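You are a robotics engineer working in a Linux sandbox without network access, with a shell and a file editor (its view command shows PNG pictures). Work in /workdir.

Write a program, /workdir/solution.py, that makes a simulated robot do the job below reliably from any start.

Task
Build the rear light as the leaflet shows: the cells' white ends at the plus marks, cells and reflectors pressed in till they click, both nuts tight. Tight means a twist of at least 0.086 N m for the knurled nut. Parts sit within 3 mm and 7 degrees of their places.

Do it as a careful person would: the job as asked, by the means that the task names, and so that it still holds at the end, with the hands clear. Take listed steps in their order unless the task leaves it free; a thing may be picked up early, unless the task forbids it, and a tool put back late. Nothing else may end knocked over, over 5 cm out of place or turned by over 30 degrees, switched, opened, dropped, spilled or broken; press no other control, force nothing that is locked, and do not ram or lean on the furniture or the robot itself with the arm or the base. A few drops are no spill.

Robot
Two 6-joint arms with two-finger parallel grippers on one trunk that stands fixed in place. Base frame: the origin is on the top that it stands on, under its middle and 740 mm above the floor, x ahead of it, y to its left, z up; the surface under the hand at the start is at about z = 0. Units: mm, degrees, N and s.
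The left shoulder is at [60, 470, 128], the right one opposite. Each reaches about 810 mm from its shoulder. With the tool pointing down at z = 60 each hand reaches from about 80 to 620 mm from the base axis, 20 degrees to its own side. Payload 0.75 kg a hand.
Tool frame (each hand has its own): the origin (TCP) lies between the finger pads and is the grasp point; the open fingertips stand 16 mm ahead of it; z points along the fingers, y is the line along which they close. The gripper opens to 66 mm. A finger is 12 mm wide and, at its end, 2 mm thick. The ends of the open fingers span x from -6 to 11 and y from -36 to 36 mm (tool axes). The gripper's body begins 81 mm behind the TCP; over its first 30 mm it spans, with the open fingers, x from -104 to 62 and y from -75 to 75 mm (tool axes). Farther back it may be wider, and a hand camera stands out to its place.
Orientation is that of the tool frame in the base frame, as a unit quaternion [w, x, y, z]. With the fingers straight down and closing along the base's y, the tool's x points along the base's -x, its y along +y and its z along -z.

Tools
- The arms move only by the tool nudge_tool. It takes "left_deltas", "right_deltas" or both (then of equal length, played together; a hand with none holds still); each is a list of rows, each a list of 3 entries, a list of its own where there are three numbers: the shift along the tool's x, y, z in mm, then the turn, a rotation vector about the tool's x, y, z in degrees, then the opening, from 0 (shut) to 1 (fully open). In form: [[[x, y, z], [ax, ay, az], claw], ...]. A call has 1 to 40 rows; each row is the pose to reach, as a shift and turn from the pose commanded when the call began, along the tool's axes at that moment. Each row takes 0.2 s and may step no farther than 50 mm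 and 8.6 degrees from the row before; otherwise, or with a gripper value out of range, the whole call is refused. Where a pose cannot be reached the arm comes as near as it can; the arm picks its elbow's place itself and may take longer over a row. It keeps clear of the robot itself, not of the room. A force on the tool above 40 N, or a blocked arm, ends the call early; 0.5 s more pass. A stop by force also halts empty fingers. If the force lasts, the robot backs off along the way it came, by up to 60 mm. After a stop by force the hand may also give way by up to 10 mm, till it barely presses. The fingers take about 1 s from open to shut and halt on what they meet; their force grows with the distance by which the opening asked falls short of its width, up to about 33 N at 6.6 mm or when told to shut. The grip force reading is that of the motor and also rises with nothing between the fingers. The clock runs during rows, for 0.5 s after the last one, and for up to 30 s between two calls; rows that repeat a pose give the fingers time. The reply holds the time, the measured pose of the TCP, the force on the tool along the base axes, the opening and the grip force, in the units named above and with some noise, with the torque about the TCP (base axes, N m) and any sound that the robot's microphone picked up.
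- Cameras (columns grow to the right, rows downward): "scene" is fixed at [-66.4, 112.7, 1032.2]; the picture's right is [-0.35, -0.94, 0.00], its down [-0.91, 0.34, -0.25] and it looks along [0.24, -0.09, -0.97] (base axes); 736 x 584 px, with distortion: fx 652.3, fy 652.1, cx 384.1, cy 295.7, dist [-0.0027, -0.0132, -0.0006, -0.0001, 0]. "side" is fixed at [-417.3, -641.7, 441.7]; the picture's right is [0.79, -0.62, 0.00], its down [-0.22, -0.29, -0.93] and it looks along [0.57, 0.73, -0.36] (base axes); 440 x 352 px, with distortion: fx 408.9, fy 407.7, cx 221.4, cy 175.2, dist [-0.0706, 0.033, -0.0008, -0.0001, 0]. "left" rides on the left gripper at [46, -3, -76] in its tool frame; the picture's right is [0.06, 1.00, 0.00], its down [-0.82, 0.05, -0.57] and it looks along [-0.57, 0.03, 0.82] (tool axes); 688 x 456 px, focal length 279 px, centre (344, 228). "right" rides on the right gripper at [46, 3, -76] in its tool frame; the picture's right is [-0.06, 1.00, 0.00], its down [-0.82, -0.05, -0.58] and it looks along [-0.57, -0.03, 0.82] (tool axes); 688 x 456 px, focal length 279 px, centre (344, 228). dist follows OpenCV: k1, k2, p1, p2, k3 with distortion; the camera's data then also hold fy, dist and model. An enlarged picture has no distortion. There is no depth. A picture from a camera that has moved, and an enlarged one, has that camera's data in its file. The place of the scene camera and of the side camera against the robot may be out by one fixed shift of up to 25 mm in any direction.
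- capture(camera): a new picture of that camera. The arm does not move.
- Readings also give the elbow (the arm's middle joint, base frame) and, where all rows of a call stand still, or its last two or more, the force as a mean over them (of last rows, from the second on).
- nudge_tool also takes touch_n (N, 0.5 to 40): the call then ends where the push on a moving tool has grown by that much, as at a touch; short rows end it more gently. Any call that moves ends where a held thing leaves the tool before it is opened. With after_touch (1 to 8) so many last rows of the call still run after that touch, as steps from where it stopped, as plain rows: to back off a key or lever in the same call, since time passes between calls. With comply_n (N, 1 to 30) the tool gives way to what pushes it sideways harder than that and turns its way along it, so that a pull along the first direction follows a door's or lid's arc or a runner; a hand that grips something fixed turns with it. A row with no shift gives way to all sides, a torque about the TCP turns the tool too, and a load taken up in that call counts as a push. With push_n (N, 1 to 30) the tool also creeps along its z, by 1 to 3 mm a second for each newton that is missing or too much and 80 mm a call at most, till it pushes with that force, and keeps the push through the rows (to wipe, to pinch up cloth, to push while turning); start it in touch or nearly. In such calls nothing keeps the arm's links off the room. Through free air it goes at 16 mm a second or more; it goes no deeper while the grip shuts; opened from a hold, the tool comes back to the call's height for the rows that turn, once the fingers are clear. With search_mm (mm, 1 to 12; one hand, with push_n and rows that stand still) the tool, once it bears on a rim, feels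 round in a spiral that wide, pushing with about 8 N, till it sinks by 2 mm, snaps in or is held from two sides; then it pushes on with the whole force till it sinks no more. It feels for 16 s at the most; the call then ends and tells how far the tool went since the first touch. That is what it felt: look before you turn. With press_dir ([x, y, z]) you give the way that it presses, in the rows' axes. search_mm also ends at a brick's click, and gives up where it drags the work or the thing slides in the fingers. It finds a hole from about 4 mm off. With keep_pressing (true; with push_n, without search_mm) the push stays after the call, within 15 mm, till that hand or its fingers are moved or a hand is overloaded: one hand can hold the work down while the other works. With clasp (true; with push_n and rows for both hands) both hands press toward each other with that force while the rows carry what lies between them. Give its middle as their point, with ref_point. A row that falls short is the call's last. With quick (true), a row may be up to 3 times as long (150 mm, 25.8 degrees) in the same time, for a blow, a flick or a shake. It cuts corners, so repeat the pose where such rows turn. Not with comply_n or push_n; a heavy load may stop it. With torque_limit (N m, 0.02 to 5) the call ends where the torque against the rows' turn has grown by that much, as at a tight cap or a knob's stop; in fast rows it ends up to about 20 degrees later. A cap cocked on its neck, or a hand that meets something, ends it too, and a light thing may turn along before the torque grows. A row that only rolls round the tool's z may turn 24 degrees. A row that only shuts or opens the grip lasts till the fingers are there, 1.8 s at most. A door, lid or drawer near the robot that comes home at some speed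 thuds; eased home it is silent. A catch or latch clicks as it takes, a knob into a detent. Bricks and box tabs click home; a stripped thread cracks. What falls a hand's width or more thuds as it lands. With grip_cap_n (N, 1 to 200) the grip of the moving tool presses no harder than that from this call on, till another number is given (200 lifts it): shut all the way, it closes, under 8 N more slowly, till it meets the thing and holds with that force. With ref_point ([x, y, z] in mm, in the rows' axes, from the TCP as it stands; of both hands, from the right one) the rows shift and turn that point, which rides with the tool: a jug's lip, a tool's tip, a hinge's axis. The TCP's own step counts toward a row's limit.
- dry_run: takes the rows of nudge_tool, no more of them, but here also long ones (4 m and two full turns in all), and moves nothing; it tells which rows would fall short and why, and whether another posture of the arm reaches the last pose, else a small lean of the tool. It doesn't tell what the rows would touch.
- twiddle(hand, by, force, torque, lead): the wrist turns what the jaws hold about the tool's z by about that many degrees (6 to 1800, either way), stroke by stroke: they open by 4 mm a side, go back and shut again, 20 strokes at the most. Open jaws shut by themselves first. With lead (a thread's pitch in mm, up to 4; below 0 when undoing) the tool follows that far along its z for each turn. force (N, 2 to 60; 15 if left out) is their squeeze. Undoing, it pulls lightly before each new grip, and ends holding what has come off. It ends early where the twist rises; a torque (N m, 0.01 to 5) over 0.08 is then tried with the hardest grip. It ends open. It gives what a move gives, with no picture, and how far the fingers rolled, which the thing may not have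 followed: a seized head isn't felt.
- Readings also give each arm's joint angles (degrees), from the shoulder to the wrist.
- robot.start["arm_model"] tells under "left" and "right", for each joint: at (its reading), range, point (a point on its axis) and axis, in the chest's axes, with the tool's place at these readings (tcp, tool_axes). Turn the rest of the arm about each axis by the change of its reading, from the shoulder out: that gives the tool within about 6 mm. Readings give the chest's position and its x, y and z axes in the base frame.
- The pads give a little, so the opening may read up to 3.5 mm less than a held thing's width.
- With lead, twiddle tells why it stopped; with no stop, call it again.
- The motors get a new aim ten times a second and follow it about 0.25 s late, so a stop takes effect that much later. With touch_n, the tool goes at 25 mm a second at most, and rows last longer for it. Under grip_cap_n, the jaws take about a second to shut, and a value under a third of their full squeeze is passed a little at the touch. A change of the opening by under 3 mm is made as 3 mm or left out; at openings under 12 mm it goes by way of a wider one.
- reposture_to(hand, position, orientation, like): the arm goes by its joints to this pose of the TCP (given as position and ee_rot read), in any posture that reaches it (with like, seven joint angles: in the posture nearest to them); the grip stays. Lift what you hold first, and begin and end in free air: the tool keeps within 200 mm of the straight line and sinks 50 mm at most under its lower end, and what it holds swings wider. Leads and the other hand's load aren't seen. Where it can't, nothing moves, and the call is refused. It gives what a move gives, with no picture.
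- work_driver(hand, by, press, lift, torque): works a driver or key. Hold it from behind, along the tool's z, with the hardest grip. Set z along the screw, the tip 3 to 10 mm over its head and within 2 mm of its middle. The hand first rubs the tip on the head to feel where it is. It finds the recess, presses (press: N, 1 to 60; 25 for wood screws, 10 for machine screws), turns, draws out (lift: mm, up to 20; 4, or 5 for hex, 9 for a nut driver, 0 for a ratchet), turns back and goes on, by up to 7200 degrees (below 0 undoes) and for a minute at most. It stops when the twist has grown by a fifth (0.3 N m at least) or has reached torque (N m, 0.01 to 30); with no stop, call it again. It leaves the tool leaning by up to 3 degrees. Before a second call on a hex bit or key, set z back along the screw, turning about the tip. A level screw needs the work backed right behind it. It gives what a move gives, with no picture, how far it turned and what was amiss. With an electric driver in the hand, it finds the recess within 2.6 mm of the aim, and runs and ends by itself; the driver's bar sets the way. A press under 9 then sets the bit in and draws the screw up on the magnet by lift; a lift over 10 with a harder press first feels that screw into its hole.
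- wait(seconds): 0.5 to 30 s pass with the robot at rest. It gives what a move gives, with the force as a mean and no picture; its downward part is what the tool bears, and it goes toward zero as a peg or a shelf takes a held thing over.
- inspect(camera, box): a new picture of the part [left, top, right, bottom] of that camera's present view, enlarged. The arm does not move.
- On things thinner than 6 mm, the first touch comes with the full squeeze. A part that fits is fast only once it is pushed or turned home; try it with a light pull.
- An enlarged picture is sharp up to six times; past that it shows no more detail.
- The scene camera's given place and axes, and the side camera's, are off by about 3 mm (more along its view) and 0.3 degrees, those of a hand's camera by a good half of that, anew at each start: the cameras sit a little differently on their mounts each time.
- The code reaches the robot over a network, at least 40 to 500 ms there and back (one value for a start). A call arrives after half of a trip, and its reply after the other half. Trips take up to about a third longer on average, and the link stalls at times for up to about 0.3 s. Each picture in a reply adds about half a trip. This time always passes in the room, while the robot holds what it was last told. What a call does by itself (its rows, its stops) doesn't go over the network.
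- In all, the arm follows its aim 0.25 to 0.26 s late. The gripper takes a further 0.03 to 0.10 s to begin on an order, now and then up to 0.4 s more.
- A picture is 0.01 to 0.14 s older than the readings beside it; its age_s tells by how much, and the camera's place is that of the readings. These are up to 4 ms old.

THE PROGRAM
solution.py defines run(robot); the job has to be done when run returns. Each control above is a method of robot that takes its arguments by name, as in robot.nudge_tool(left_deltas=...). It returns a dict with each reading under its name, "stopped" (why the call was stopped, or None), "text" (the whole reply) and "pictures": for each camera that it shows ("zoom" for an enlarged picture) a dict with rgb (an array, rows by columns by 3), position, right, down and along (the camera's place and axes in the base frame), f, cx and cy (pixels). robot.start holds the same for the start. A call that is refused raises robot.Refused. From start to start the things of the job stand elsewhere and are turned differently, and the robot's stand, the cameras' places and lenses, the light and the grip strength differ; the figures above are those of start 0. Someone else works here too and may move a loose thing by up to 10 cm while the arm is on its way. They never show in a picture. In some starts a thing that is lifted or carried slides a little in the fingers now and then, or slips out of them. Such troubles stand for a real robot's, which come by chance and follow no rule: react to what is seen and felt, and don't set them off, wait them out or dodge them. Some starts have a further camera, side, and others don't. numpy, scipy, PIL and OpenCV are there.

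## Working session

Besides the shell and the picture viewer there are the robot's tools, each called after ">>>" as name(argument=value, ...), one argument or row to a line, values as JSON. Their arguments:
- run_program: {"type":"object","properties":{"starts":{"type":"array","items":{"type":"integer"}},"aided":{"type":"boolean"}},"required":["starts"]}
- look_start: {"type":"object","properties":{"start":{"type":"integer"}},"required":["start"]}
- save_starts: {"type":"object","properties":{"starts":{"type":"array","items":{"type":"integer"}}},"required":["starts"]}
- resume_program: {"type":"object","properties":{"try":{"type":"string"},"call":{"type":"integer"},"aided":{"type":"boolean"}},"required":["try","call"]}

Start 0 reads:
time: 0.0
left_position: [305.5, 177.3, 258.6]
left_ee_rot: [-0.003, 0.002, 1.0, 0.005]
left_ft_force: [0.2, 0.4, 0.8]
left_torque: [0.04, 0.02, 0.0]
left_opening: 66.0
left_gripper_force: 0.0
left_joint angles: [50.0, 5.3, 0.0, 77.6, 0.0, 97.9, 49.8]
left_elbow: [116.0, 402.9, 421.1]
right_position: [339.8, -94.4, 236.5]
right_ee_rot: [-0.005, -0.003, 1.0, -0.007]
right_ft_force: [0.6, 0.0, -0.7]
right_torque: [0.01, 0.03, 0.02]
right_opening: 66.0
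right_gripper_force: 0.1
right_joint angles: [53.3, 24.3, 0.0, 54.4, 0.0, 102.4, 53.0]
right_elbow: [165.9, -328.1, 376.9]
chest position: [-0.1, -0.0, 128.0]
chest axes: [[1.0, 0.0, 0.0], [0.0, 1.0, 0.0], [0.0, 0.0, 1.0]]
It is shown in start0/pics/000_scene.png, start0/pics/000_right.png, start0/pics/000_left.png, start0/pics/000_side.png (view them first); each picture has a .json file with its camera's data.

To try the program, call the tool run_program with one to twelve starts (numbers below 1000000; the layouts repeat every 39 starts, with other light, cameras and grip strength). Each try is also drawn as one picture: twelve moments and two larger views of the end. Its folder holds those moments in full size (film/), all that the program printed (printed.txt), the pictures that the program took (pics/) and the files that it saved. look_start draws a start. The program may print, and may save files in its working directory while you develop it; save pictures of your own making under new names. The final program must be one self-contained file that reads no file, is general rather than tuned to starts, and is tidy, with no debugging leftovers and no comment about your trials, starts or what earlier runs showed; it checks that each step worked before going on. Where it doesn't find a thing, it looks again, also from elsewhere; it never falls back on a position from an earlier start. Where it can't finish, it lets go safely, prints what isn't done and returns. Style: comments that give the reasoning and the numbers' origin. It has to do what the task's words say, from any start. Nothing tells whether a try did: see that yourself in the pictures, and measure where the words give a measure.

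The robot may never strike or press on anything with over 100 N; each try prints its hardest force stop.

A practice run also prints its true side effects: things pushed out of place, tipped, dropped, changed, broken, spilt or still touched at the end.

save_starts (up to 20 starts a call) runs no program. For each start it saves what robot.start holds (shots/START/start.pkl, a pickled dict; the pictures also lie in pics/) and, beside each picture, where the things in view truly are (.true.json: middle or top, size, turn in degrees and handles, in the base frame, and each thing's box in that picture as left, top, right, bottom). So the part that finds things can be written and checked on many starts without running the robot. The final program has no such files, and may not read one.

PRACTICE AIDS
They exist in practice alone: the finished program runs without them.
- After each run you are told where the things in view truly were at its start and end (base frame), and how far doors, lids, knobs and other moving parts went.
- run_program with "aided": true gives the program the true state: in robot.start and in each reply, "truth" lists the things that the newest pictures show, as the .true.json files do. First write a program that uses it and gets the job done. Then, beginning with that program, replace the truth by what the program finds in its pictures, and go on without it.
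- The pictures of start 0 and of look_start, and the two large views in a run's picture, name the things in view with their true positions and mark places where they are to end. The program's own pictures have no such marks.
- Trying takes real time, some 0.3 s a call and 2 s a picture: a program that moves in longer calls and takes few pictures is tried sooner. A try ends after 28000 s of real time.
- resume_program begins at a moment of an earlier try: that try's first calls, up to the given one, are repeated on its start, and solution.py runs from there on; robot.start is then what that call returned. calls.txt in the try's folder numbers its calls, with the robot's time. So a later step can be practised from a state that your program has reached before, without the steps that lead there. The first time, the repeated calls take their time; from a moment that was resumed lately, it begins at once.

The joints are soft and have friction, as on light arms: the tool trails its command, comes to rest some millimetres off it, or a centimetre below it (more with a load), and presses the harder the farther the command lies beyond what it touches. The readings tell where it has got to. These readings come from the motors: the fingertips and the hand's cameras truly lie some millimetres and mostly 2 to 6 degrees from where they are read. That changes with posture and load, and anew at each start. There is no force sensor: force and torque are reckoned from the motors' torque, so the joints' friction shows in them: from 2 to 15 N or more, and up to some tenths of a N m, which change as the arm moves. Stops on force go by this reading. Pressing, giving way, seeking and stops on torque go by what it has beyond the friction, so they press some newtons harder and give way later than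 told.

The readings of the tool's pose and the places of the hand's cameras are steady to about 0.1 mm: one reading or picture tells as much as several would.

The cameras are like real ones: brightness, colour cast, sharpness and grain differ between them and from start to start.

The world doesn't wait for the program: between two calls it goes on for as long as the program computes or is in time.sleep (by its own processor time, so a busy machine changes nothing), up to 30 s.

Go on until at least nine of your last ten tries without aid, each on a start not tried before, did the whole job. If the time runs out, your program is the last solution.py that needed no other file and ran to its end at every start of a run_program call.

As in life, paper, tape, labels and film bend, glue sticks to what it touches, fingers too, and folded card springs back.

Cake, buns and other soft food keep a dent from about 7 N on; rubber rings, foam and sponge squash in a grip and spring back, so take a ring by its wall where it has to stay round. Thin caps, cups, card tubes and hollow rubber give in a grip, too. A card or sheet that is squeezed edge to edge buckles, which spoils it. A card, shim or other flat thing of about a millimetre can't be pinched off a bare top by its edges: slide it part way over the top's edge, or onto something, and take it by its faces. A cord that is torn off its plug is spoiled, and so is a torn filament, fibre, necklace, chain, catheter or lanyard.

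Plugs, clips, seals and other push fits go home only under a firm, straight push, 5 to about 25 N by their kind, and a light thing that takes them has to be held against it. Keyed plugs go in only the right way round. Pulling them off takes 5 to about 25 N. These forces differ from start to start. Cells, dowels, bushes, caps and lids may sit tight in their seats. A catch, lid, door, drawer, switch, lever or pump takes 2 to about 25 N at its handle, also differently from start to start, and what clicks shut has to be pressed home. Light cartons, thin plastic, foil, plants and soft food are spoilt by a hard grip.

```bash
cd /workdir; ls -laR . | head -50; cat start0/pics/*.json; nproc; free -g; python3 -c "import cv2, scipy, numpy, sys; print(cv2.__version__, scipy.__version__, numpy.__version__, sys.version)"; pip list 2>/dev/null
```

```text
.:
total 16
drwxr-xr-x  4 agent agent 4096 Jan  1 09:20 .
drwxr-xr-x 22 root  root  4096 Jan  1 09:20 ..
drwxr-xr-x  2 agent agent 4096 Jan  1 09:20 pics
drwxr-xr-x  3 agent agent 4096 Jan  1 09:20 start0

./pics:
total 8
drwxr-xr-x 2 agent agent 4096 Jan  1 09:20 .
drwxr-xr-x 4 agent agent 4096 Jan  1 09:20 ..

./start0:
total 12
drwxr-xr-x 3 agent agent 4096 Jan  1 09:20 .
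drwxr-xr-x 4 agent agent 4096 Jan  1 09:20 ..
drwxr-xr-x 2 agent agent 4096 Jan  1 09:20 pics

./start0/pics:
total 1776
drwxr-xr-x 2 agent agent   4096 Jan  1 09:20 .
drwxr-xr-x 3 agent agent   4096 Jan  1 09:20 ..
-rw-r--r-- 1 agent agent    194 Jan  1  1970 000_left.json
-rw-r--r-- 1 agent agent 450852 Jan  1  1970 000_left.png
-rw-r--r-- 1 agent agent    196 Jan  1  1970 000_right.json
-rw-r--r-- 1 agent agent 431920 Jan  1  1970 000_right.png
-rw-r--r-- 1 agent agent    277 Jan  1  1970 000_scene.json
-rw-r--r-- 1 agent agent 637754 Jan  1  1970 000_scene.png
-rw-r--r-- 1 agent agent    274 Jan  1  1970 000_side.json
-rw-r--r-- 1 agent agent 263445 Jan  1  1970 000_side.png
{"position": [260.1, 173.6, 335.1], "right": [-0.0554, 0.9984, 0.0107], "down": [0.8214, 0.0395, 0.569], "along": [0.5678, 0.0403, -0.8223], "f": 278.9, "cx": 344.0, "cy": 228.0, "age_s": 0.101}{"position": [293.6, -91.1, 312.9], "right": [0.0565, 0.9983, -0.0145], "down": [0.8226, -0.0384, 0.5673], "along": [0.5658, -0.044, -0.8234], "f": 278.9, "cx": 344.0, "cy": 228.0, "age_s": 0.097}{"position": [-66.4, 112.7, 1032.2], "right": [-0.3487, -0.9372, 0.0], "down": [-0.9063, 0.3372, -0.2548], "along": [0.2388, -0.0889, -0.967], "f": 652.3, "cx": 384.1, "cy": 295.7, "fy": 652.1, "dist": [-0.0027, -0.0132, -0.0006, -0.0001, 0], "model": "radial", "age_s": 0.095}{"position": [-417.3, -641.7, 441.7], "right": [0.7868, -0.6172, 0.0], "down": [-0.2243, -0.286, -0.9316], "along": [0.5749, 0.733, -0.3634], "f": 408.9, "cx": 221.4, "cy": 175.2, "fy": 407.7, "dist": [-0.0706, 0.033, -0.0008, -0.0001, 0], "model": "radial", "age_s": 0.091}2
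               total        used        free      shared  buff/cache   available
Mem:               3           0           3           0           0           3
Swap:              0           0           0
4.12.0 1.16.1 2.3.5 3.13.15 (main, Aug  5 2026, 12:25:43) [GCC 15.3.0]
```

View /workdir/start0/pics/000_scene.png

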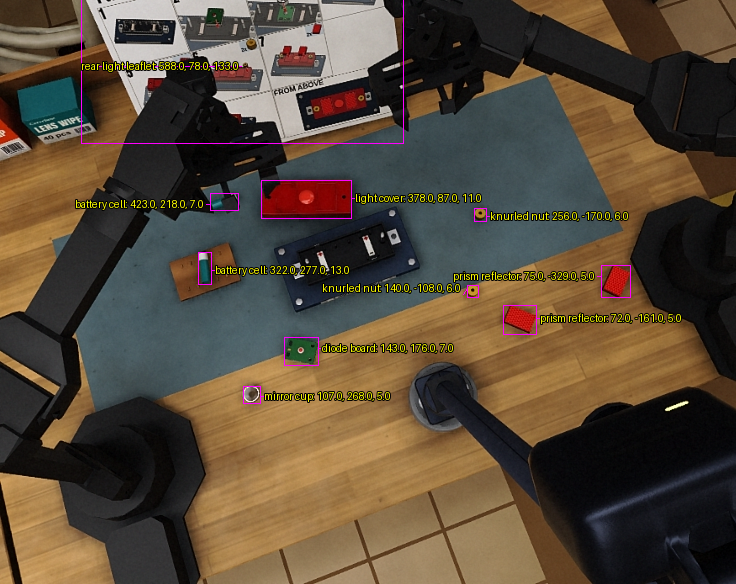

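View /workdir/start0/pics/000_right.png

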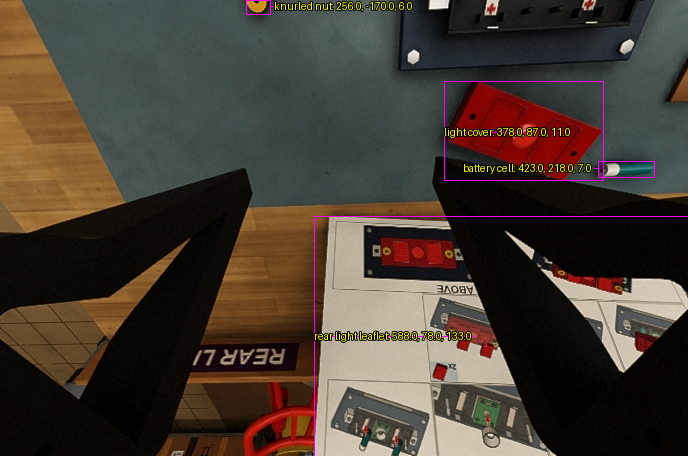

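View /workdir/start0/pics/000_left.png

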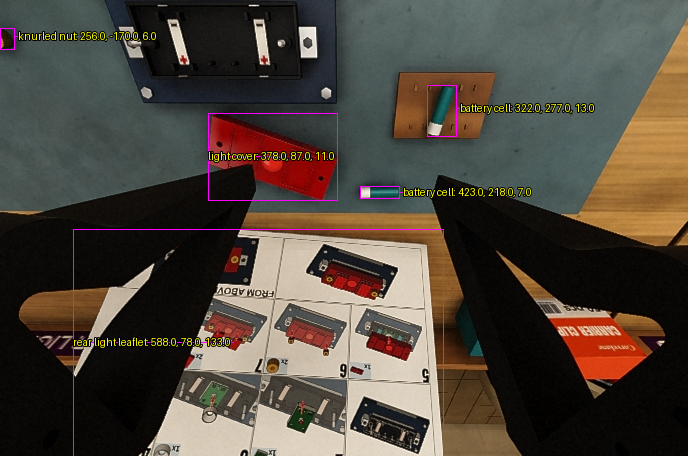

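View /workdir/start0/pics/000_side.png

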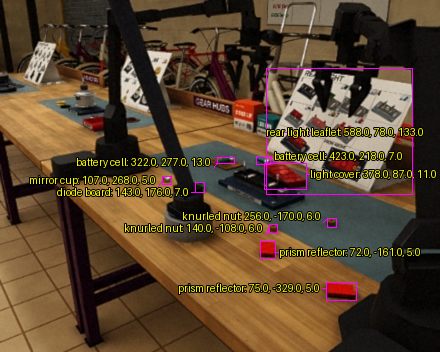

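>>> save_starts(
  starts=[0,1,2,3,4,5,6,7,8,9,10,11,12,13,14,15,16,17,18,19],
)

```text
shots/0: start.pkl, pics/000_scene.true.json, pics/000_right.true.json, pics/000_left.true.json, pics/000_side.true.json
shots/1: start.pkl, pics/000_scene.true.json, pics/000_right.true.json, pics/000_left.true.json, pics/000_side.true.json
shots/2: start.pkl, pics/000_scene.true.json, pics/000_right.true.json, pics/000_left.true.json, pics/000_side.true.json
shots/3: start.pkl, pics/000_scene.true.json, pics/000_right.true.json, pics/000_left.true.json, pics/000_side.true.json
shots/4: start.pkl, pics/000_scene.true.json, pics/000_right.true.json, pics/000_left.true.json, pics/000_side.true.json
shots/5: start.pkl, pics/000_scene.true.json, pics/000_right.true.json, pics/000_left.true.json, pics/000_side.true.json
shots/6: start.pkl, pics/000_scene.true.json, pics/000_right.true.json, pics/000_left.true.json, pics/000_side.true.json
shots/7: start.pkl, pics/000_scene.true.json, pics/000_right.true.json, pics/000_left.true.json, pics/000_side.true.json
shots/8: start.pkl, pics/000_scene.true.json, pics/000_right.true.json, pics/000_left.true.json, pics/000_side.true.json
shots/9: start.pkl, pics/000_scene.true.json, pics/000_right.true.json, pics/000_left.true.json, pics/000_side.true.json
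shots/10: start.pkl, pics/000_scene.true.json, pics/000_right.true.json, pics/000_left.true.json, pics/000_side.true.json
shots/11: start.pkl, pics/000_scene.true.json, pics/000_right.true.json, pics/000_left.true.json, pics/000_side.true.json
shots/12: start.pkl, pics/000_scene.true.json, pics/000_right.true.json, pics/000_left.true.json, pics/000_side.true.json
shots/13: start.pkl, pics/000_scene.true.json, pics/000_right.true.json, pics/000_left.true.json, pics/000_side.true.json
shots/14: start.pkl, pics/000_scene.true.json, pics/000_right.true.json, pics/000_left.true.json, pics/000_side.true.json
shots/15: start.pkl, pics/000_scene.true.json, pics/000_right.true.json, pics/000_left.true.json, pics/000_side.true.json
shots/16: start.pkl, pics/000_scene.true.json, pics/000_right.true.json, pics/000_left.true.json, pics/000_side.true.json
shots/17: start.pkl, pics/000_scene.true.json, pics/000_right.true.json, pics/000_left.true.json, pics/000_side.true.json
shots/18: start.pkl, pics/000_scene.true.json, pics/000_right.true.json, pics/000_left.true.json, pics/000_side.true.json
shots/19: start.pkl, pics/000_scene.true.json, pics/000_right.true.json, pics/000_left.true.json, pics/000_side.true.json
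```

>>> look_start(
  start=1,
)

```text
time: 0.0
left_position: [328.2, 129.2, 237.1]
left_ee_rot: [-0.004, 0.004, 1.0, 0.006]
left_ft_force: [0.1, 0.2, 0.0]
left_torque: [0.04, -0.02, 0.02]
left_opening: 66.0
left_gripper_force: 0.0
left_joint angles: [51.8, 15.7, 0.0, 67.4, 0.0, 97.8, 51.4]
left_elbow: [146.0, 361.1, 401.1]
right_position: [305.5, -177.9, 237.5]
right_ee_rot: [-0.004, -0.003, 1.0, -0.005]
right_ft_force: [-0.2, -1.0, 0.0]
right_torque: [-0.02, 0.0, 0.03]
right_opening: 66.0
right_gripper_force: 0.0
right_joint angles: [50.0, 4.9, 0.0, 82.2, 0.0, 93.7, 49.7]
right_elbow: [113.9, -404.9, 421.8]
chest position: [-0.1, -0.0, 127.9]
chest axes: [[1.0, 0.0, 0.0], [0.0, 1.0, 0.0], [0.0, 0.0, 1.0]]
pictures: runs/002_start1/pics/000_scene.png, runs/002_start1/pics/000_right.png, runs/002_start1/pics/000_left.png, runs/002_start1/pics/000_side.png
```

>>> save_starts(
  starts=[20,21,22,23,24,25,26,27,28,29,30,31,32,33,34,35,36,37,38,39],
)

```text
shots/20: start.pkl, pics/000_scene.true.json, pics/000_right.true.json, pics/000_left.true.json, pics/000_side.true.json
shots/21: start.pkl, pics/000_scene.true.json, pics/000_right.true.json, pics/000_left.true.json, pics/000_side.true.json
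shots/22: start.pkl, pics/000_scene.true.json, pics/000_right.true.json, pics/000_left.true.json, pics/000_side.true.json
shots/23: start.pkl, pics/000_scene.true.json, pics/000_right.true.json, pics/000_left.true.json, pics/000_side.true.json
shots/24: start.pkl, pics/000_scene.true.json, pics/000_right.true.json, pics/000_left.true.json, pics/000_side.true.json
shots/25: start.pkl, pics/000_scene.true.json, pics/000_right.true.json, pics/000_left.true.json, pics/000_side.true.json
shots/26: start.pkl, pics/000_scene.true.json, pics/000_right.true.json, pics/000_left.true.json, pics/000_side.true.json
shots/27: start.pkl, pics/000_scene.true.json, pics/000_right.true.json, pics/000_left.true.json, pics/000_side.true.json
shots/28: start.pkl, pics/000_scene.true.json, pics/000_right.true.json, pics/000_left.true.json, pics/000_side.true.json
shots/29: start.pkl, pics/000_scene.true.json, pics/000_right.true.json, pics/000_left.true.json, pics/000_side.true.json
shots/30: start.pkl, pics/000_scene.true.json, pics/000_right.true.json, pics/000_left.true.json, pics/000_side.true.json
shots/31: start.pkl, pics/000_scene.true.json, pics/000_right.true.json, pics/000_left.true.json, pics/000_side.true.json
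shots/32: start.pkl, pics/000_scene.true.json, pics/000_right.true.json, pics/000_left.true.json, pics/000_side.true.json
shots/33: start.pkl, pics/000_scene.true.json, pics/000_right.true.json, pics/000_left.true.json, pics/000_side.true.json
shots/34: start.pkl, pics/000_scene.true.json, pics/000_right.true.json, pics/000_left.true.json, pics/000_side.true.json
shots/35: start.pkl, pics/000_scene.true.json, pics/000_right.true.json, pics/000_left.true.json, pics/000_side.true.json
shots/36: start.pkl, pics/000_scene.true.json, pics/000_right.true.json, pics/000_left.true.json, pics/000_side.true.json
shots/37: start.pkl, pics/000_scene.true.json, pics/000_right.true.json, pics/000_left.true.json, pics/000_side.true.json
shots/38: start.pkl, pics/000_scene.true.json, pics/000_right.true.json, pics/000_left.true.json, pics/000_side.true.json
shots/39: start.pkl, pics/000_scene.true.json, pics/000_right.true.json, pics/000_left.true.json, pics/000_side.true.json
```

```bash
cd /workdir; cat shots/0/pics/000_scene.true.json; echo; ls shots/0/pics; python3 -c "
import pickle
d=pickle.load(open('shots/0/start.pkl','rb'))
for k,v in d.items():
    if k=='pictures':
        for c,p in v.items(): print(c,{a:(b if a!='rgb' else b.shape) for a,b in p.items()})
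    else: print(k,v)
"
```

```text
{"time_s": 0.0, "things": [{"name": "diode board", "centre": [143.0, 176.0, 7.0], "size": [34.0, 46.0, 14.0], "yaw": 149.0, "tilt": 0, "foot_top_z": [0.0, 14.0], "box": [284, 337, 318, 365]}, {"name": "mirror cup", "centre": [107.0, 268.0, 5.0], "size": [24.0, 24.0, 10.0], "yaw": -118.0, "tilt": 0, "foot_top_z": [0.0, 11.0], "box": [243, 386, 260, 403]}, {"name": "light cover", "centre": [378.0, 87.0, 11.0], "size": [144.0, 58.0, 22.0], "yaw": -110.0, "tilt": 0, "foot_top_z": [0.0, 22.0], "box": [261, 180, 351, 218]}, {"name": "battery cell", "centre": [423.0, 218.0, 7.0], "size": [14.0, 50.0, 14.0], "yaw": -178.0, "tilt": 0, "foot_top_z": [0.0, 14.0], "box": [210, 193, 238, 210]}, {"name": "prism reflector", "centre": [72.0, -161.0, 5.0], "size": [29.0, 44.0, 10.0], "yaw": -44.0, "tilt": 0, "foot_top_z": [0.0, 10.0], "box": [503, 305, 536, 334]}, {"name": "knurled nut", "centre": [140.0, -108.0, 6.0], "size": [18.0, 18.0, 11.0], "yaw": 95.0, "tilt": 0, "foot_top_z": [0.0, 11.0], "box": [467, 285, 478, 297]}, {"name": "battery cell", "centre": [322.0, 277.0, 13.0], "size": [14.0, 50.0, 14.0], "yaw": -100.0, "tilt": 0, "foot_top_z": [6.0, 20.0], "box": [198, 252, 211, 284]}, {"name": "prism reflector", "centre": [75.0, -329.0, 5.0], "size": [29.0, 44.0, 10.0], "yaw": 42.0, "tilt": 0, "foot_top_z": [0.0, 10.0], "box": [601, 265, 630, 297]}, {"name": "knurled nut", "centre": [256.0, -170.0, 6.0], "size": [18.0, 18.0, 11.0], "yaw": 80.0, "tilt": 0, "foot_top_z": [0.0, 11.0], "box": [474, 208, 486, 221]}, {"name": "rear light leaflet", "centre": [588.0, 78.0, 133.0], "size": [420.0, 193.0, 265.0], "yaw": -95.0, "tilt": 0, "foot_top_z": [0.0, 265.0], "box": [81, -11, 403, 143]}]}
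000_left.json
000_left.png
000_left.true.json
000_right.json
000_right.png
000_right.true.json
000_scene.json
000_scene.png
000_scene.true.json
000_side.json
000_side.png
000_side.true.json
stopped None
text time: 0.0
left_position: [305.5, 177.3, 258.6]
left_ee_rot: [-0.003, 0.002, 1.0, 0.005]
left_ft_force: [0.2, 0.4, 0.8]
left_torque: [0.04, 0.02, 0.0]
left_opening: 66.0
left_gripper_force: 0.0
left_joint angles: [50.0, 5.3, 0.0, 77.6, 0.0, 97.9, 49.8]
left_elbow: [116.0, 402.9, 421.1]
right_position: [339.8, -94.4, 236.5]
right_ee_rot: [-0.005, -0.003, 1.0, -0.007]
right_ft_force: [0.6, 0.0, -0.7]
right_torque: [0.01, 0.03, 0.02]
right_opening: 66.0
right_gripper_force: 0.1
right_joint angles: [53.3, 24.3, 0.0, 54.4, 0.0, 102.4, 53.0]
right_elbow: [165.9, -328.1, 376.9]
chest position: [-0.1, -0.0, 128.0]
chest axes: [[1.0, 0.0, 0.0], [0.0, 1.0, 0.0], [0.0, 0.0, 1.0]]
time 0.0
left_position [305.5, 177.3, 258.6]
left_ee_rot [-0.003, 0.002, 1.0, 0.005]
left_ft_force [0.2, 0.4, 0.8]
left_torque [0.04, 0.02, 0.0]
left_opening 66.0
left_gripper_force 0.0
left_joint angles [50.0, 5.3, 0.0, 77.6, 0.0, 97.9, 49.8]
left_elbow [116.0, 402.9, 421.1]
right_position [339.8, -94.4, 236.5]
right_ee_rot [-0.005, -0.003, 1.0, -0.007]
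right_ft_force [0.6, 0.0, -0.7]
right_torque [0.01, 0.03, 0.02]
right_opening 66.0
right_gripper_force 0.1
right_joint angles [53.3, 24.3, 0.0, 54.4, 0.0, 102.4, 53.0]
right_elbow [165.9, -328.1, 376.9]
chest position [-0.1, -0.0, 128.0]
chest axes [[1.0, 0.0, 0.0], [0.0, 1.0, 0.0], [0.0, 0.0, 1.0]]
scene {'position': array([ -66.4,  112.7, 1032.2]), 'right': array([-0.3487, -0.9372,  0.    ]), 'down': array([-0.9063,  0.3372, -0.2548]), 'along': array([ 0.2388, -0.0889, -0.967 ]), 'f': 652.3, 'cx': 384.1, 'cy': 295.7, 'fy': 652.1, 'dist': array([-0.0027, -0.0132, -0.0006, -0.0001,  0.    ]), 'model': 'radial', 'age_s': 0.095, 'rgb': (584, 736, 3)}
right {'position': array([293.6, -91.1, 312.9]), 'right': array([ 0.0565,  0.9983, -0.0145]), 'down': array([ 0.8226, -0.0384,  0.5673]), 'along': array([ 0.5658, -0.044 , -0.8234]), 'f': 278.9, 'cx': 344.0, 'cy': 228.0, 'age_s': 0.097, 'rgb': (456, 688, 3)}
left {'position': array([260.1, 173.6, 335.1]), 'right': array([-0.0554,  0.9984,  0.0107]), 'down': array([0.8214, 0.0395, 0.569 ]), 'along': array([ 0.5678,  0.0403, -0.8223]), 'f': 278.9, 'cx': 344.0, 'cy': 228.0, 'age_s': 0.101, 'rgb': (456, 688, 3)}
side {'position': array([-417.3, -641.7,  441.7]), 'right': array([ 0.7868, -0.6172,  0.    ]), 'down': array([-0.2243, -0.286 , -0.9316]), 'along': array([ 0.5749,  0.733 , -0.3634]), 'f': 408.9, 'cx': 221.4, 'cy': 175.2, 'fy': 407.7, 'dist': array([-0.0706,  0.033 , -0.0008, -0.0001,  0.    ]), 'model': 'radial', 'age_s': 0.091, 'rgb': (352, 440, 3)}
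arm_model {'left': {'at': [50.02, 5.32, 0.0, 77.58, 0.0, 97.87, 49.79], 'range': [[-175.0, 175.0], [-104.0, 70.0], [0.0, 0.0], [2.0, 178.0], [-175.0, 175.0], [-105.0, 126.0], [-175.0, 175.0]], 'point': [[60.0, 470.0, -48.0], [60.0, 470.0, 0.0], [60.0, 470.0, 0.0], [116.0, 403.3, 293.2], [243.5, 251.2, 318.0], [307.2, 175.1, 330.3], [306.3, 176.2, 225.6]], 'axis': [[0.0, 0.0, -1.0], [0.7663, 0.6425, 0.0], [0.0, 0.0, 0.0], [0.7663, 0.6425, 0.0], [-0.6376, 0.7604, -0.1237], [0.7663, 0.6425, 0.0001], [0.0085, -0.0103, 0.9999]], 'slides': [False, False, False, False, False, False, False], 'tcp': [305.6, 177.2, 130.6], 'tool_axes': [[-1.0, 0.0032, 0.0077], [0.0033, 0.9999, 0.0102], [-0.0077, 0.0103, -0.9999]]}, 'right': {'at': [53.32, 24.26, 0.0, 54.35, 0.01, 102.38, 53.01], 'range': [[-175.0, 175.0], [-104.0, 70.0], [0.0, 0.0], [2.0, 178.0], [-175.0, 175.0], [-105.0, 126.0], [-175.0, 175.0]], 'point': [[60.0, -470.0, -48.0], [60.0, -470.0, 0.0], [60.0, -470.0, 0.0], [166.1, -327.6, 249.1], [283.2, -170.4, 288.6], [341.7, -91.7, 308.3], [340.6, -93.2, 203.6]], 'axis': [[0.0, 0.0, 1.0], [-0.802, 0.5973, 0.0], [0.0, 0.0, 0.0], [-0.802, 0.5973, 0.0], [0.5856, 0.7862, 0.1975], [-0.802, 0.5973, 0.0003], [-0.0105, -0.0137, -0.9999]], 'slides': [False, False, False, False, False, False, False], 'tcp': [339.7, -94.5, 108.6], 'tool_axes': [[-0.9999, -0.0045, 0.0098], [-0.0047, 0.9999, -0.0136], [-0.0097, -0.0137, -0.9999]]}}
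```

View /workdir/runs/002_start1/pics/000_scene.png

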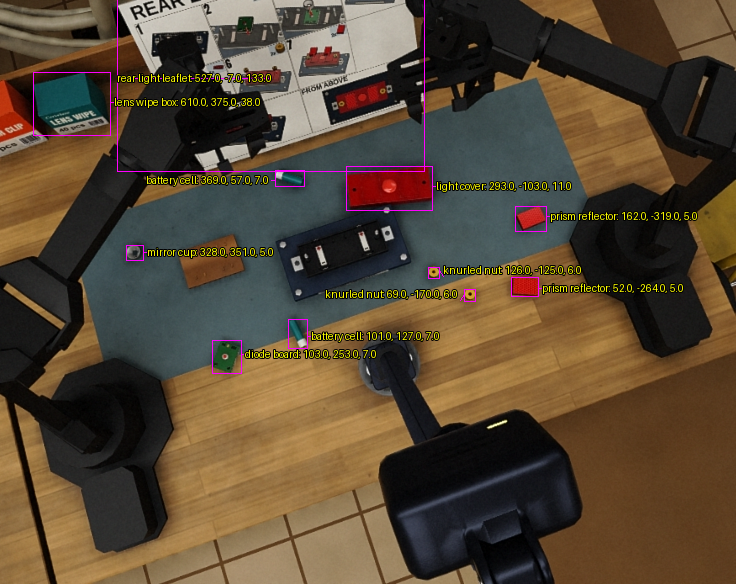

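```bash
cd /workdir; mkdir -p dev; cat > dev/mont.py <<'E'
import cv2, numpy as np, json
for k in range(0,40,4):
    ims=[cv2.imread(f'shots/{s}/pics/000_scene.png') for s in range(k,k+4)]
    ims=[cv2.resize(i,(736,584)) for i in ims]
    for i,s in zip(ims,range(k,k+4)): cv2.putText(i,str(s),(10,570),0,1,(0,255,255),2)
    cv2.imwrite(f'dev/m{k}.png',np.vstack([np.hstack(ims[:2]),np.hstack(ims[2:])]))
for s in range(40):
    T={}
    import glob
    for f in glob.glob(f'shots/{s}/pics/*.true.json'):
        for t in json.load(open(f))['things']:
            T[(t['name'],tuple(t['centre']))]=t
    print(s, len(glob.glob(f'shots/{s}/pics/*.true.json')), '; '.join(f"{k[0][:8]} {int(k[1][0])},{int(k[1][1])},{int(k[1][2])} y{int(t['yaw'])}"+(f" T{t['tilt']}" if t['tilt'] else '') for k,t in sorted(T.items())))
E
python3 dev/mont.py
```

```text
0 4 battery  322,277,13 y-100; battery  423,218,7 y-178; diode bo 143,176,7 y149; knurled  140,-108,6 y95; knurled  256,-170,6 y80; light co 378,87,11 y-110; mirror c 107,268,5 y-118; prism re 72,-161,5 y-44; prism re 75,-329,5 y42; rear lig 588,78,133 y-95
1 4 battery  101,127,7 y98; battery  369,57,7 y-38; diode bo 103,253,7 y53; knurled  69,-170,6 y59; knurled  126,-125,6 y-46; lens wip 610,375,38 y-94; light co 293,-103,11 y-103; mirror c 328,351,5 y179; prism re 52,-264,5 y-22; prism re 162,-319,5 y-176; rear lig 527,-7,133 y-90
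2 4 battery  288,188,7 y-5; battery  382,134,7 y94; diode bo 429,39,7 y11; knurled  123,-63,6 y92; knurled  222,-51,6 y70; light co 406,-202,11 y-126; mirror c 235,299,5 y-20; prism re 239,-115,5 y-11; prism re 282,-415,5 y-91; rear lig 629,-35,133 y-83
3 4 battery  298,227,13 y-37 T20; battery  386,124,7 y-172; diode bo 346,37,7 y-55; knurled  71,-153,6 y-61; knurled  81,-208,6 y-122; light co 384,-92,11 y-137; mirror c 240,216,5 y-175; prism re 281,-327,5 y-87; prism re 366,-208,5 y69; rear lig 606,-26,133 y-90
4 4 battery  327,163,7 y-177; battery  428,159,7 y-162; diode bo 431,346,7 y156; knurled  115,-74,6 y-154; knurled  133,46,6 y-30; light co 432,-315,11 y122; mirror c 410,-80,5 y-77; prism re 135,-314,5 y62; prism re 292,-251,5 y139; rear lig 633,-59,133 y-88
5 4 battery  334,123,12 y-155 T11; battery  381,-15,7 y-160; carrier  660,450,55 y-88; diode bo 61,-161,7 y-14; knurled  77,-25,6 y160; knurled  196,-211,6 y-30; lens wip 660,325,38 y-94; light co 371,-207,11 y-99; mirror c 172,-18,5 y110; prism re 149,-309,5 y-176; prism re 290,-336,5 y132
6 4 battery  458,333,7 y49; battery  500,209,7 y-77; diode bo 362,51,7 y-163; knurled  171,-47,6 y-105; knurled  311,-124,6 y-147; light co 290,-239,11 y-150; mirror c 380,414,5 y65; prism re 57,-297,5 y118; prism re 132,-147,5 y-160; rear lig 579,-42,133 y-92
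7 4 battery  439,200,7 y93; battery  471,323,7 y150; diode bo 226,240,7 y0; knurled  199,-98,6 y27; knurled  356,-172,6 y91; light co 313,-299,11 y-161; mirror c 333,154,5 y-150; prism re 105,-319,5 y-64; prism re 293,-433,5 y76; rear lig 560,-46,133 y-83
8 4 battery  262,196,10 y85 T7; battery  413,83,7 y37; diode bo 412,199,7 y-35; knurled  157,-153,6 y-3; knurled  177,-85,6 y90; light co 363,-200,11 y-58; mirror c 77,51,5 y-172; prism re 9,-256,5 y36; prism re 193,-291,5 y57; rear lig 585,52,133 y-90
9 4 battery  379,208,7 y9; battery  459,327,7 y150; diode bo 130,279,7 y-180; knurled  311,-64,6 y112; knurled  352,-108,6 y-52; light co 442,-248,11 y164; mirror c 246,206,5 y-46; prism re 175,-199,5 y26; prism re 256,-345,5 y62; rear lig 579,39,133 y-98
10 4 battery  277,248,7 y-134; battery  538,184,7 y119; diode bo 129,127,7 y61; knurled  308,-168,6 y-132; knurled  396,-122,6 y126; light co 391,-287,11 y175; mirror c 162,14,5 y-103; prism re 24,-132,5 y-94; prism re 103,-220,5 y-10; rear lig 629,-78,133 y-89
11 4 battery  261,178,7 y28; battery  358,172,12 y-152 T25; diode bo 162,50,7 y-178; knurled  159,-53,6 y17; knurled  208,-233,6 y152; light co 394,-218,11 y29; mirror c 210,261,5 y95; prism re 177,-378,5 y-172; prism re 211,-178,5 y-22; rear lig 627,-67,133 y-80
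12 4 battery  387,94,7 y-94; battery  438,-74,7 y-52; diode bo 259,-195,7 y114; knurled  374,-59,6 y-133; knurled  414,-199,6 y-86; light co 194,-330,11 y122; mirror c 177,207,5 y-32; prism re 331,-208,5 y-60; prism re 380,-294,5 y-160
13 4 battery  181,189,7 y-50; battery  274,195,7 y-140; diode bo 412,325,7 y-75; knurled  123,-113,6 y136; knurled  257,-77,6 y-17; light co 357,-239,11 y-118; mirror c 206,263,5 y20; prism re 178,-193,5 y133; prism re 239,-292,5 y-10; rear lig 574,-47,133 y-90
14 4 battery  172,250,7 y-148; battery  365,86,7 y117; diode bo 378,171,7 y-45; knurled  224,-109,6 y-92; knurled  257,-161,6 y-5; light co 345,-262,11 y-102; mirror c 288,374,5 y105; prism re 3,-200,5 y-58; prism re 175,-308,5 y-52; rear lig 557,24,133 y-94
15 4 battery  118,210,7 y-23 T96; battery  331,267,7 y89; carrier  560,550,55 y-88; diode bo -1,208,7 y-160; knurled  88,-78,6 y-56; knurled  134,-56,6 y104; lens wip 560,425,38 y-94; light co 300,25,11 y77; mirror c 222,213,5 y5; prism re 105,-168,5 y-72; prism re 208,-163,5 y171; rear lig 491,78,133 y-96
16 4 battery  171,202,7 y13; battery  407,52,7 y121; diode bo 421,-77,7 y-156; knurled  75,-214,6 y58; knurled  197,-181,6 y104; light co 347,-212,11 y165; mirror c 233,-42,5 y125; prism re 311,-297,5 y-95; prism re 328,-431,5 y178; rear lig 597,-25,133 y-99
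17 4 battery  226,114,7 y-173; battery  311,241,11 y129 T19; diode bo 209,232,7 y-129; knurled  102,-192,6 y15; knurled  200,-223,6 y-90; lens wip 660,325,38 y-94; light co 356,0,11 y100; mirror c 102,178,5 y112; prism re 43,-226,5 y99; prism re 217,-487,5 y3; rear lig 592,49,133 y-89
18 4 battery  369,128,7 y-161; battery  402,378,7 y-17; diode bo 156,170,7 y-119; knurled  60,-85,6 y115; knurled  161,32,6 y-44; light co 388,-53,11 y54; mirror c 171,276,5 y-107; prism re 223,-168,5 y-93; prism re 285,-231,5 y91; rear lig 595,42,133 y-84
19 4 battery  341,137,13 y-99; battery  474,134,7 y-135; diode bo 111,219,7 y93; knurled  45,-148,6 y-115; knurled  256,-225,6 y-96; light co 342,-173,11 y-101; mirror c 328,-20,5 y-47; prism re 66,-255,5 y56; prism re 353,-351,5 y-26; rear lig 540,-125,133 y-87
20 4 battery  253,247,7 y48; battery  434,161,7 y-59; diode bo 222,-23,7 y-169; knurled  83,13,6 y13; knurled  141,-210,6 y64; light co 383,-181,11 y22; mirror c 379,68,5 y122; prism re 225,-188,5 y101; prism re 242,-315,5 y-109; rear lig 626,-108,133 y-97
21 4 battery  176,232,7 y73; battery  324,179,11 y116 T10; diode bo 394,149,7 y112; knurled  140,-99,6 y-155; knurled  200,-40,6 y23; light co 377,-215,11 y104; mirror c 221,131,5 y158; prism re 47,-286,5 y57; prism re 346,-406,5 y102; rear lig 614,-112,133 y-94
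22 4 battery  306,114,7 y-152; battery  345,182,7 y146; diode bo 332,-15,7 y46; knurled  94,-177,6 y166; knurled  144,-93,6 y-124; light co 315,-219,11 y-94; mirror c 50,131,5 y1; prism re 25,-241,5 y-10; prism re 160,-343,5 y-173; rear lig 537,-20,133 y-86
23 4 battery  466,193,7 y83; battery  571,191,7 y-89; diode bo 413,96,7 y40; knurled  183,-135,6 y6; knurled  268,-114,6 y104; light co 353,-218,11 y45; mirror c 345,168,5 y-170; prism re 51,-224,5 y43; prism re 156,-321,5 y-65; rear lig 632,-78,133 y-95
24 4 battery  134,213,7 y-101; battery  176,143,7 y-100; diode bo 247,-88,7 y165; knurled  128,-145,6 y-35; knurled  128,-68,6 y-72; light co 393,-203,11 y69; mirror c 266,411,5 y145; prism re 195,-263,5 y3; prism re 216,-171,5 y176; rear lig 527,139,133 y-85
25 4 battery  244,162,7 y-53; battery  432,236,7 y-174; diode bo 327,299,7 y78; knurled  170,-67,6 y-75; knurled  275,-309,6 y8; lens wip 660,325,38 y-94; light co 351,-148,11 y53; mirror c 96,195,5 y136; prism re 115,-223,5 y-119; prism re 158,-342,5 y-19; rear lig 572,-95,133 y-80
26 4 battery  231,123,7 y89; battery  262,231,7 y-166; diode bo 198,196,7 y-90; knurled  190,-156,6 y8; knurled  294,-132,6 y-44; light co 377,-330,11 y67; mirror c 382,297,5 y-21; prism re 37,-194,5 y-62; prism re 212,-353,5 y-24; rear lig 558,83,133 y-82
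27 4 battery  411,280,7 y50 T108; battery  425,312,7 y108 T30; diode bo 182,291,7 y146; knurled  202,-63,6 y-147; knurled  221,-125,6 y5; light co 366,-57,11 y-132; mirror c 54,122,5 y135; prism re 41,-330,5 y-116; prism re 111,-311,5 y-18; rear lig 573,-65,133 y-83
28 4 battery  291,190,7 y0; battery  407,275,7 y37; diode bo 146,294,7 y66; knurled  62,-124,6 y-66; knurled  86,40,6 y-117; light co 206,-254,11 y103; mirror c 114,154,5 y-79; prism re 113,-216,5 y22; prism re 145,-65,5 y81; rear lig 482,-45,133 y-102
29 4 battery  246,292,7 y83; battery  392,97,7 y-96; carrier  660,450,55 y-88; diode bo 122,79,7 y151; knurled  143,-61,6 y-79; knurled  266,-272,6 y37; lens wip 660,325,38 y-94; light co 363,-202,11 y-93; mirror c 337,59,5 y173; prism re 223,-461,5 y92; prism re 294,-357,5 y29
30 4 battery  184,165,7 y144; battery  301,172,12 y160 T11; diode bo 302,326,7 y123; knurled  79,-175,6 y-25; knurled  122,-122,6 y-129; lens wip 610,375,38 y-94; light co 267,-221,11 y69; mirror c 129,175,5 y-3; prism re 23,-321,5 y-26; prism re 106,-235,5 y-64; rear lig 504,88,133 y-79
31 4 battery  389,39,7 y5; battery  446,140,7 y-80; carrier  660,450,55 y-88; diode bo 339,-77,7 y-17; knurled  123,-213,6 y48; knurled  201,-186,6 y-169; lens wip 660,325,38 y-94; light co 336,-376,11 y-83; mirror c 486,210,5 y42; prism re 126,-325,5 y173; prism re 208,-444,5 y10
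32 4 battery  192,158,7 y-46; battery  391,36,7 y-62 T10; diode bo 199,235,7 y-26; knurled  174,-83,6 y-136; knurled  290,-194,6 y-65; light co 334,-319,11 y121; mirror c 304,369,5 y68; prism re 55,-168,5 y-5; prism re 230,-401,5 y-115; rear lig 572,61,133 y-99
33 4 battery  377,167,11 y170 T9; battery  415,305,7 y90; diode bo 318,150,7 y89; knurled  207,-68,6 y17; knurled  285,-105,6 y-80; light co 326,-260,11 y-152; mirror c 281,253,5 y44; prism re 85,-242,5 y127; prism re 207,-370,5 y133; rear lig 614,90,133 y-82
34 4 battery  299,153,7 y118; battery  371,127,7 y-26; diode bo 368,52,7 y-36; knurled  235,-215,6 y-158; knurled  303,-173,6 y-152; light co 301,-337,11 y31; mirror c 244,299,5 y120; prism re 35,-207,5 y-124; prism re 108,-329,5 y27; rear lig 523,-46,133 y-85
35 4 battery  363,134,7 y-52; battery  417,206,7 y-167; diode bo 401,55,7 y60; knurled  144,-116,6 y88; knurled  167,-23,6 y-105; light co 296,-146,11 y23; mirror c 215,359,5 y-26; prism re 27,-149,5 y71; prism re 285,-326,5 y-38; rear lig 578,120,133 y-93
36 4 battery  415,134,7 y96 T54; battery  436,-32,7 y-51; diode bo 252,161,7 y122; knurled  96,-106,6 y131; knurled  186,-71,6 y22; light co 325,-174,11 y-8; mirror c 261,255,5 y-19; prism re 119,-326,5 y158; prism re 178,-263,5 y82; rear lig 606,-53,133 y-95
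37 4 battery  435,181,7 y145; battery  480,242,7 y-112; diode bo 466,-6,7 y-6; knurled  144,-97,6 y-69; knurled  211,-161,6 y13; light co 339,-246,11 y144; mirror c 230,192,5 y107; prism re 124,-329,5 y-138; prism re 133,-205,5 y-130; rear lig 615,-90,133 y-86
38 4 battery  363,188,13 y145; battery  444,315,7 y110; diode bo 407,-35,7 y58; knurled  238,-143,6 y-166; knurled  272,-284,6 y122; light co 336,-189,11 y-94; mirror c 184,324,5 y-180; prism re 268,-444,5 y127; prism re 408,-354,5 y-139; rear lig 579,-30,133 y-89
39 4 battery  322,277,13 y-100; battery  423,218,7 y-178; diode bo 143,176,7 y149; knurled  140,-108,6 y95; knurled  256,-170,6 y80; light co 378,87,11 y-110; mirror c 107,268,5 y-118; prism re 72,-161,5 y-44; prism re 75,-329,5 y42; rear lig 588,78,133 y-95
```

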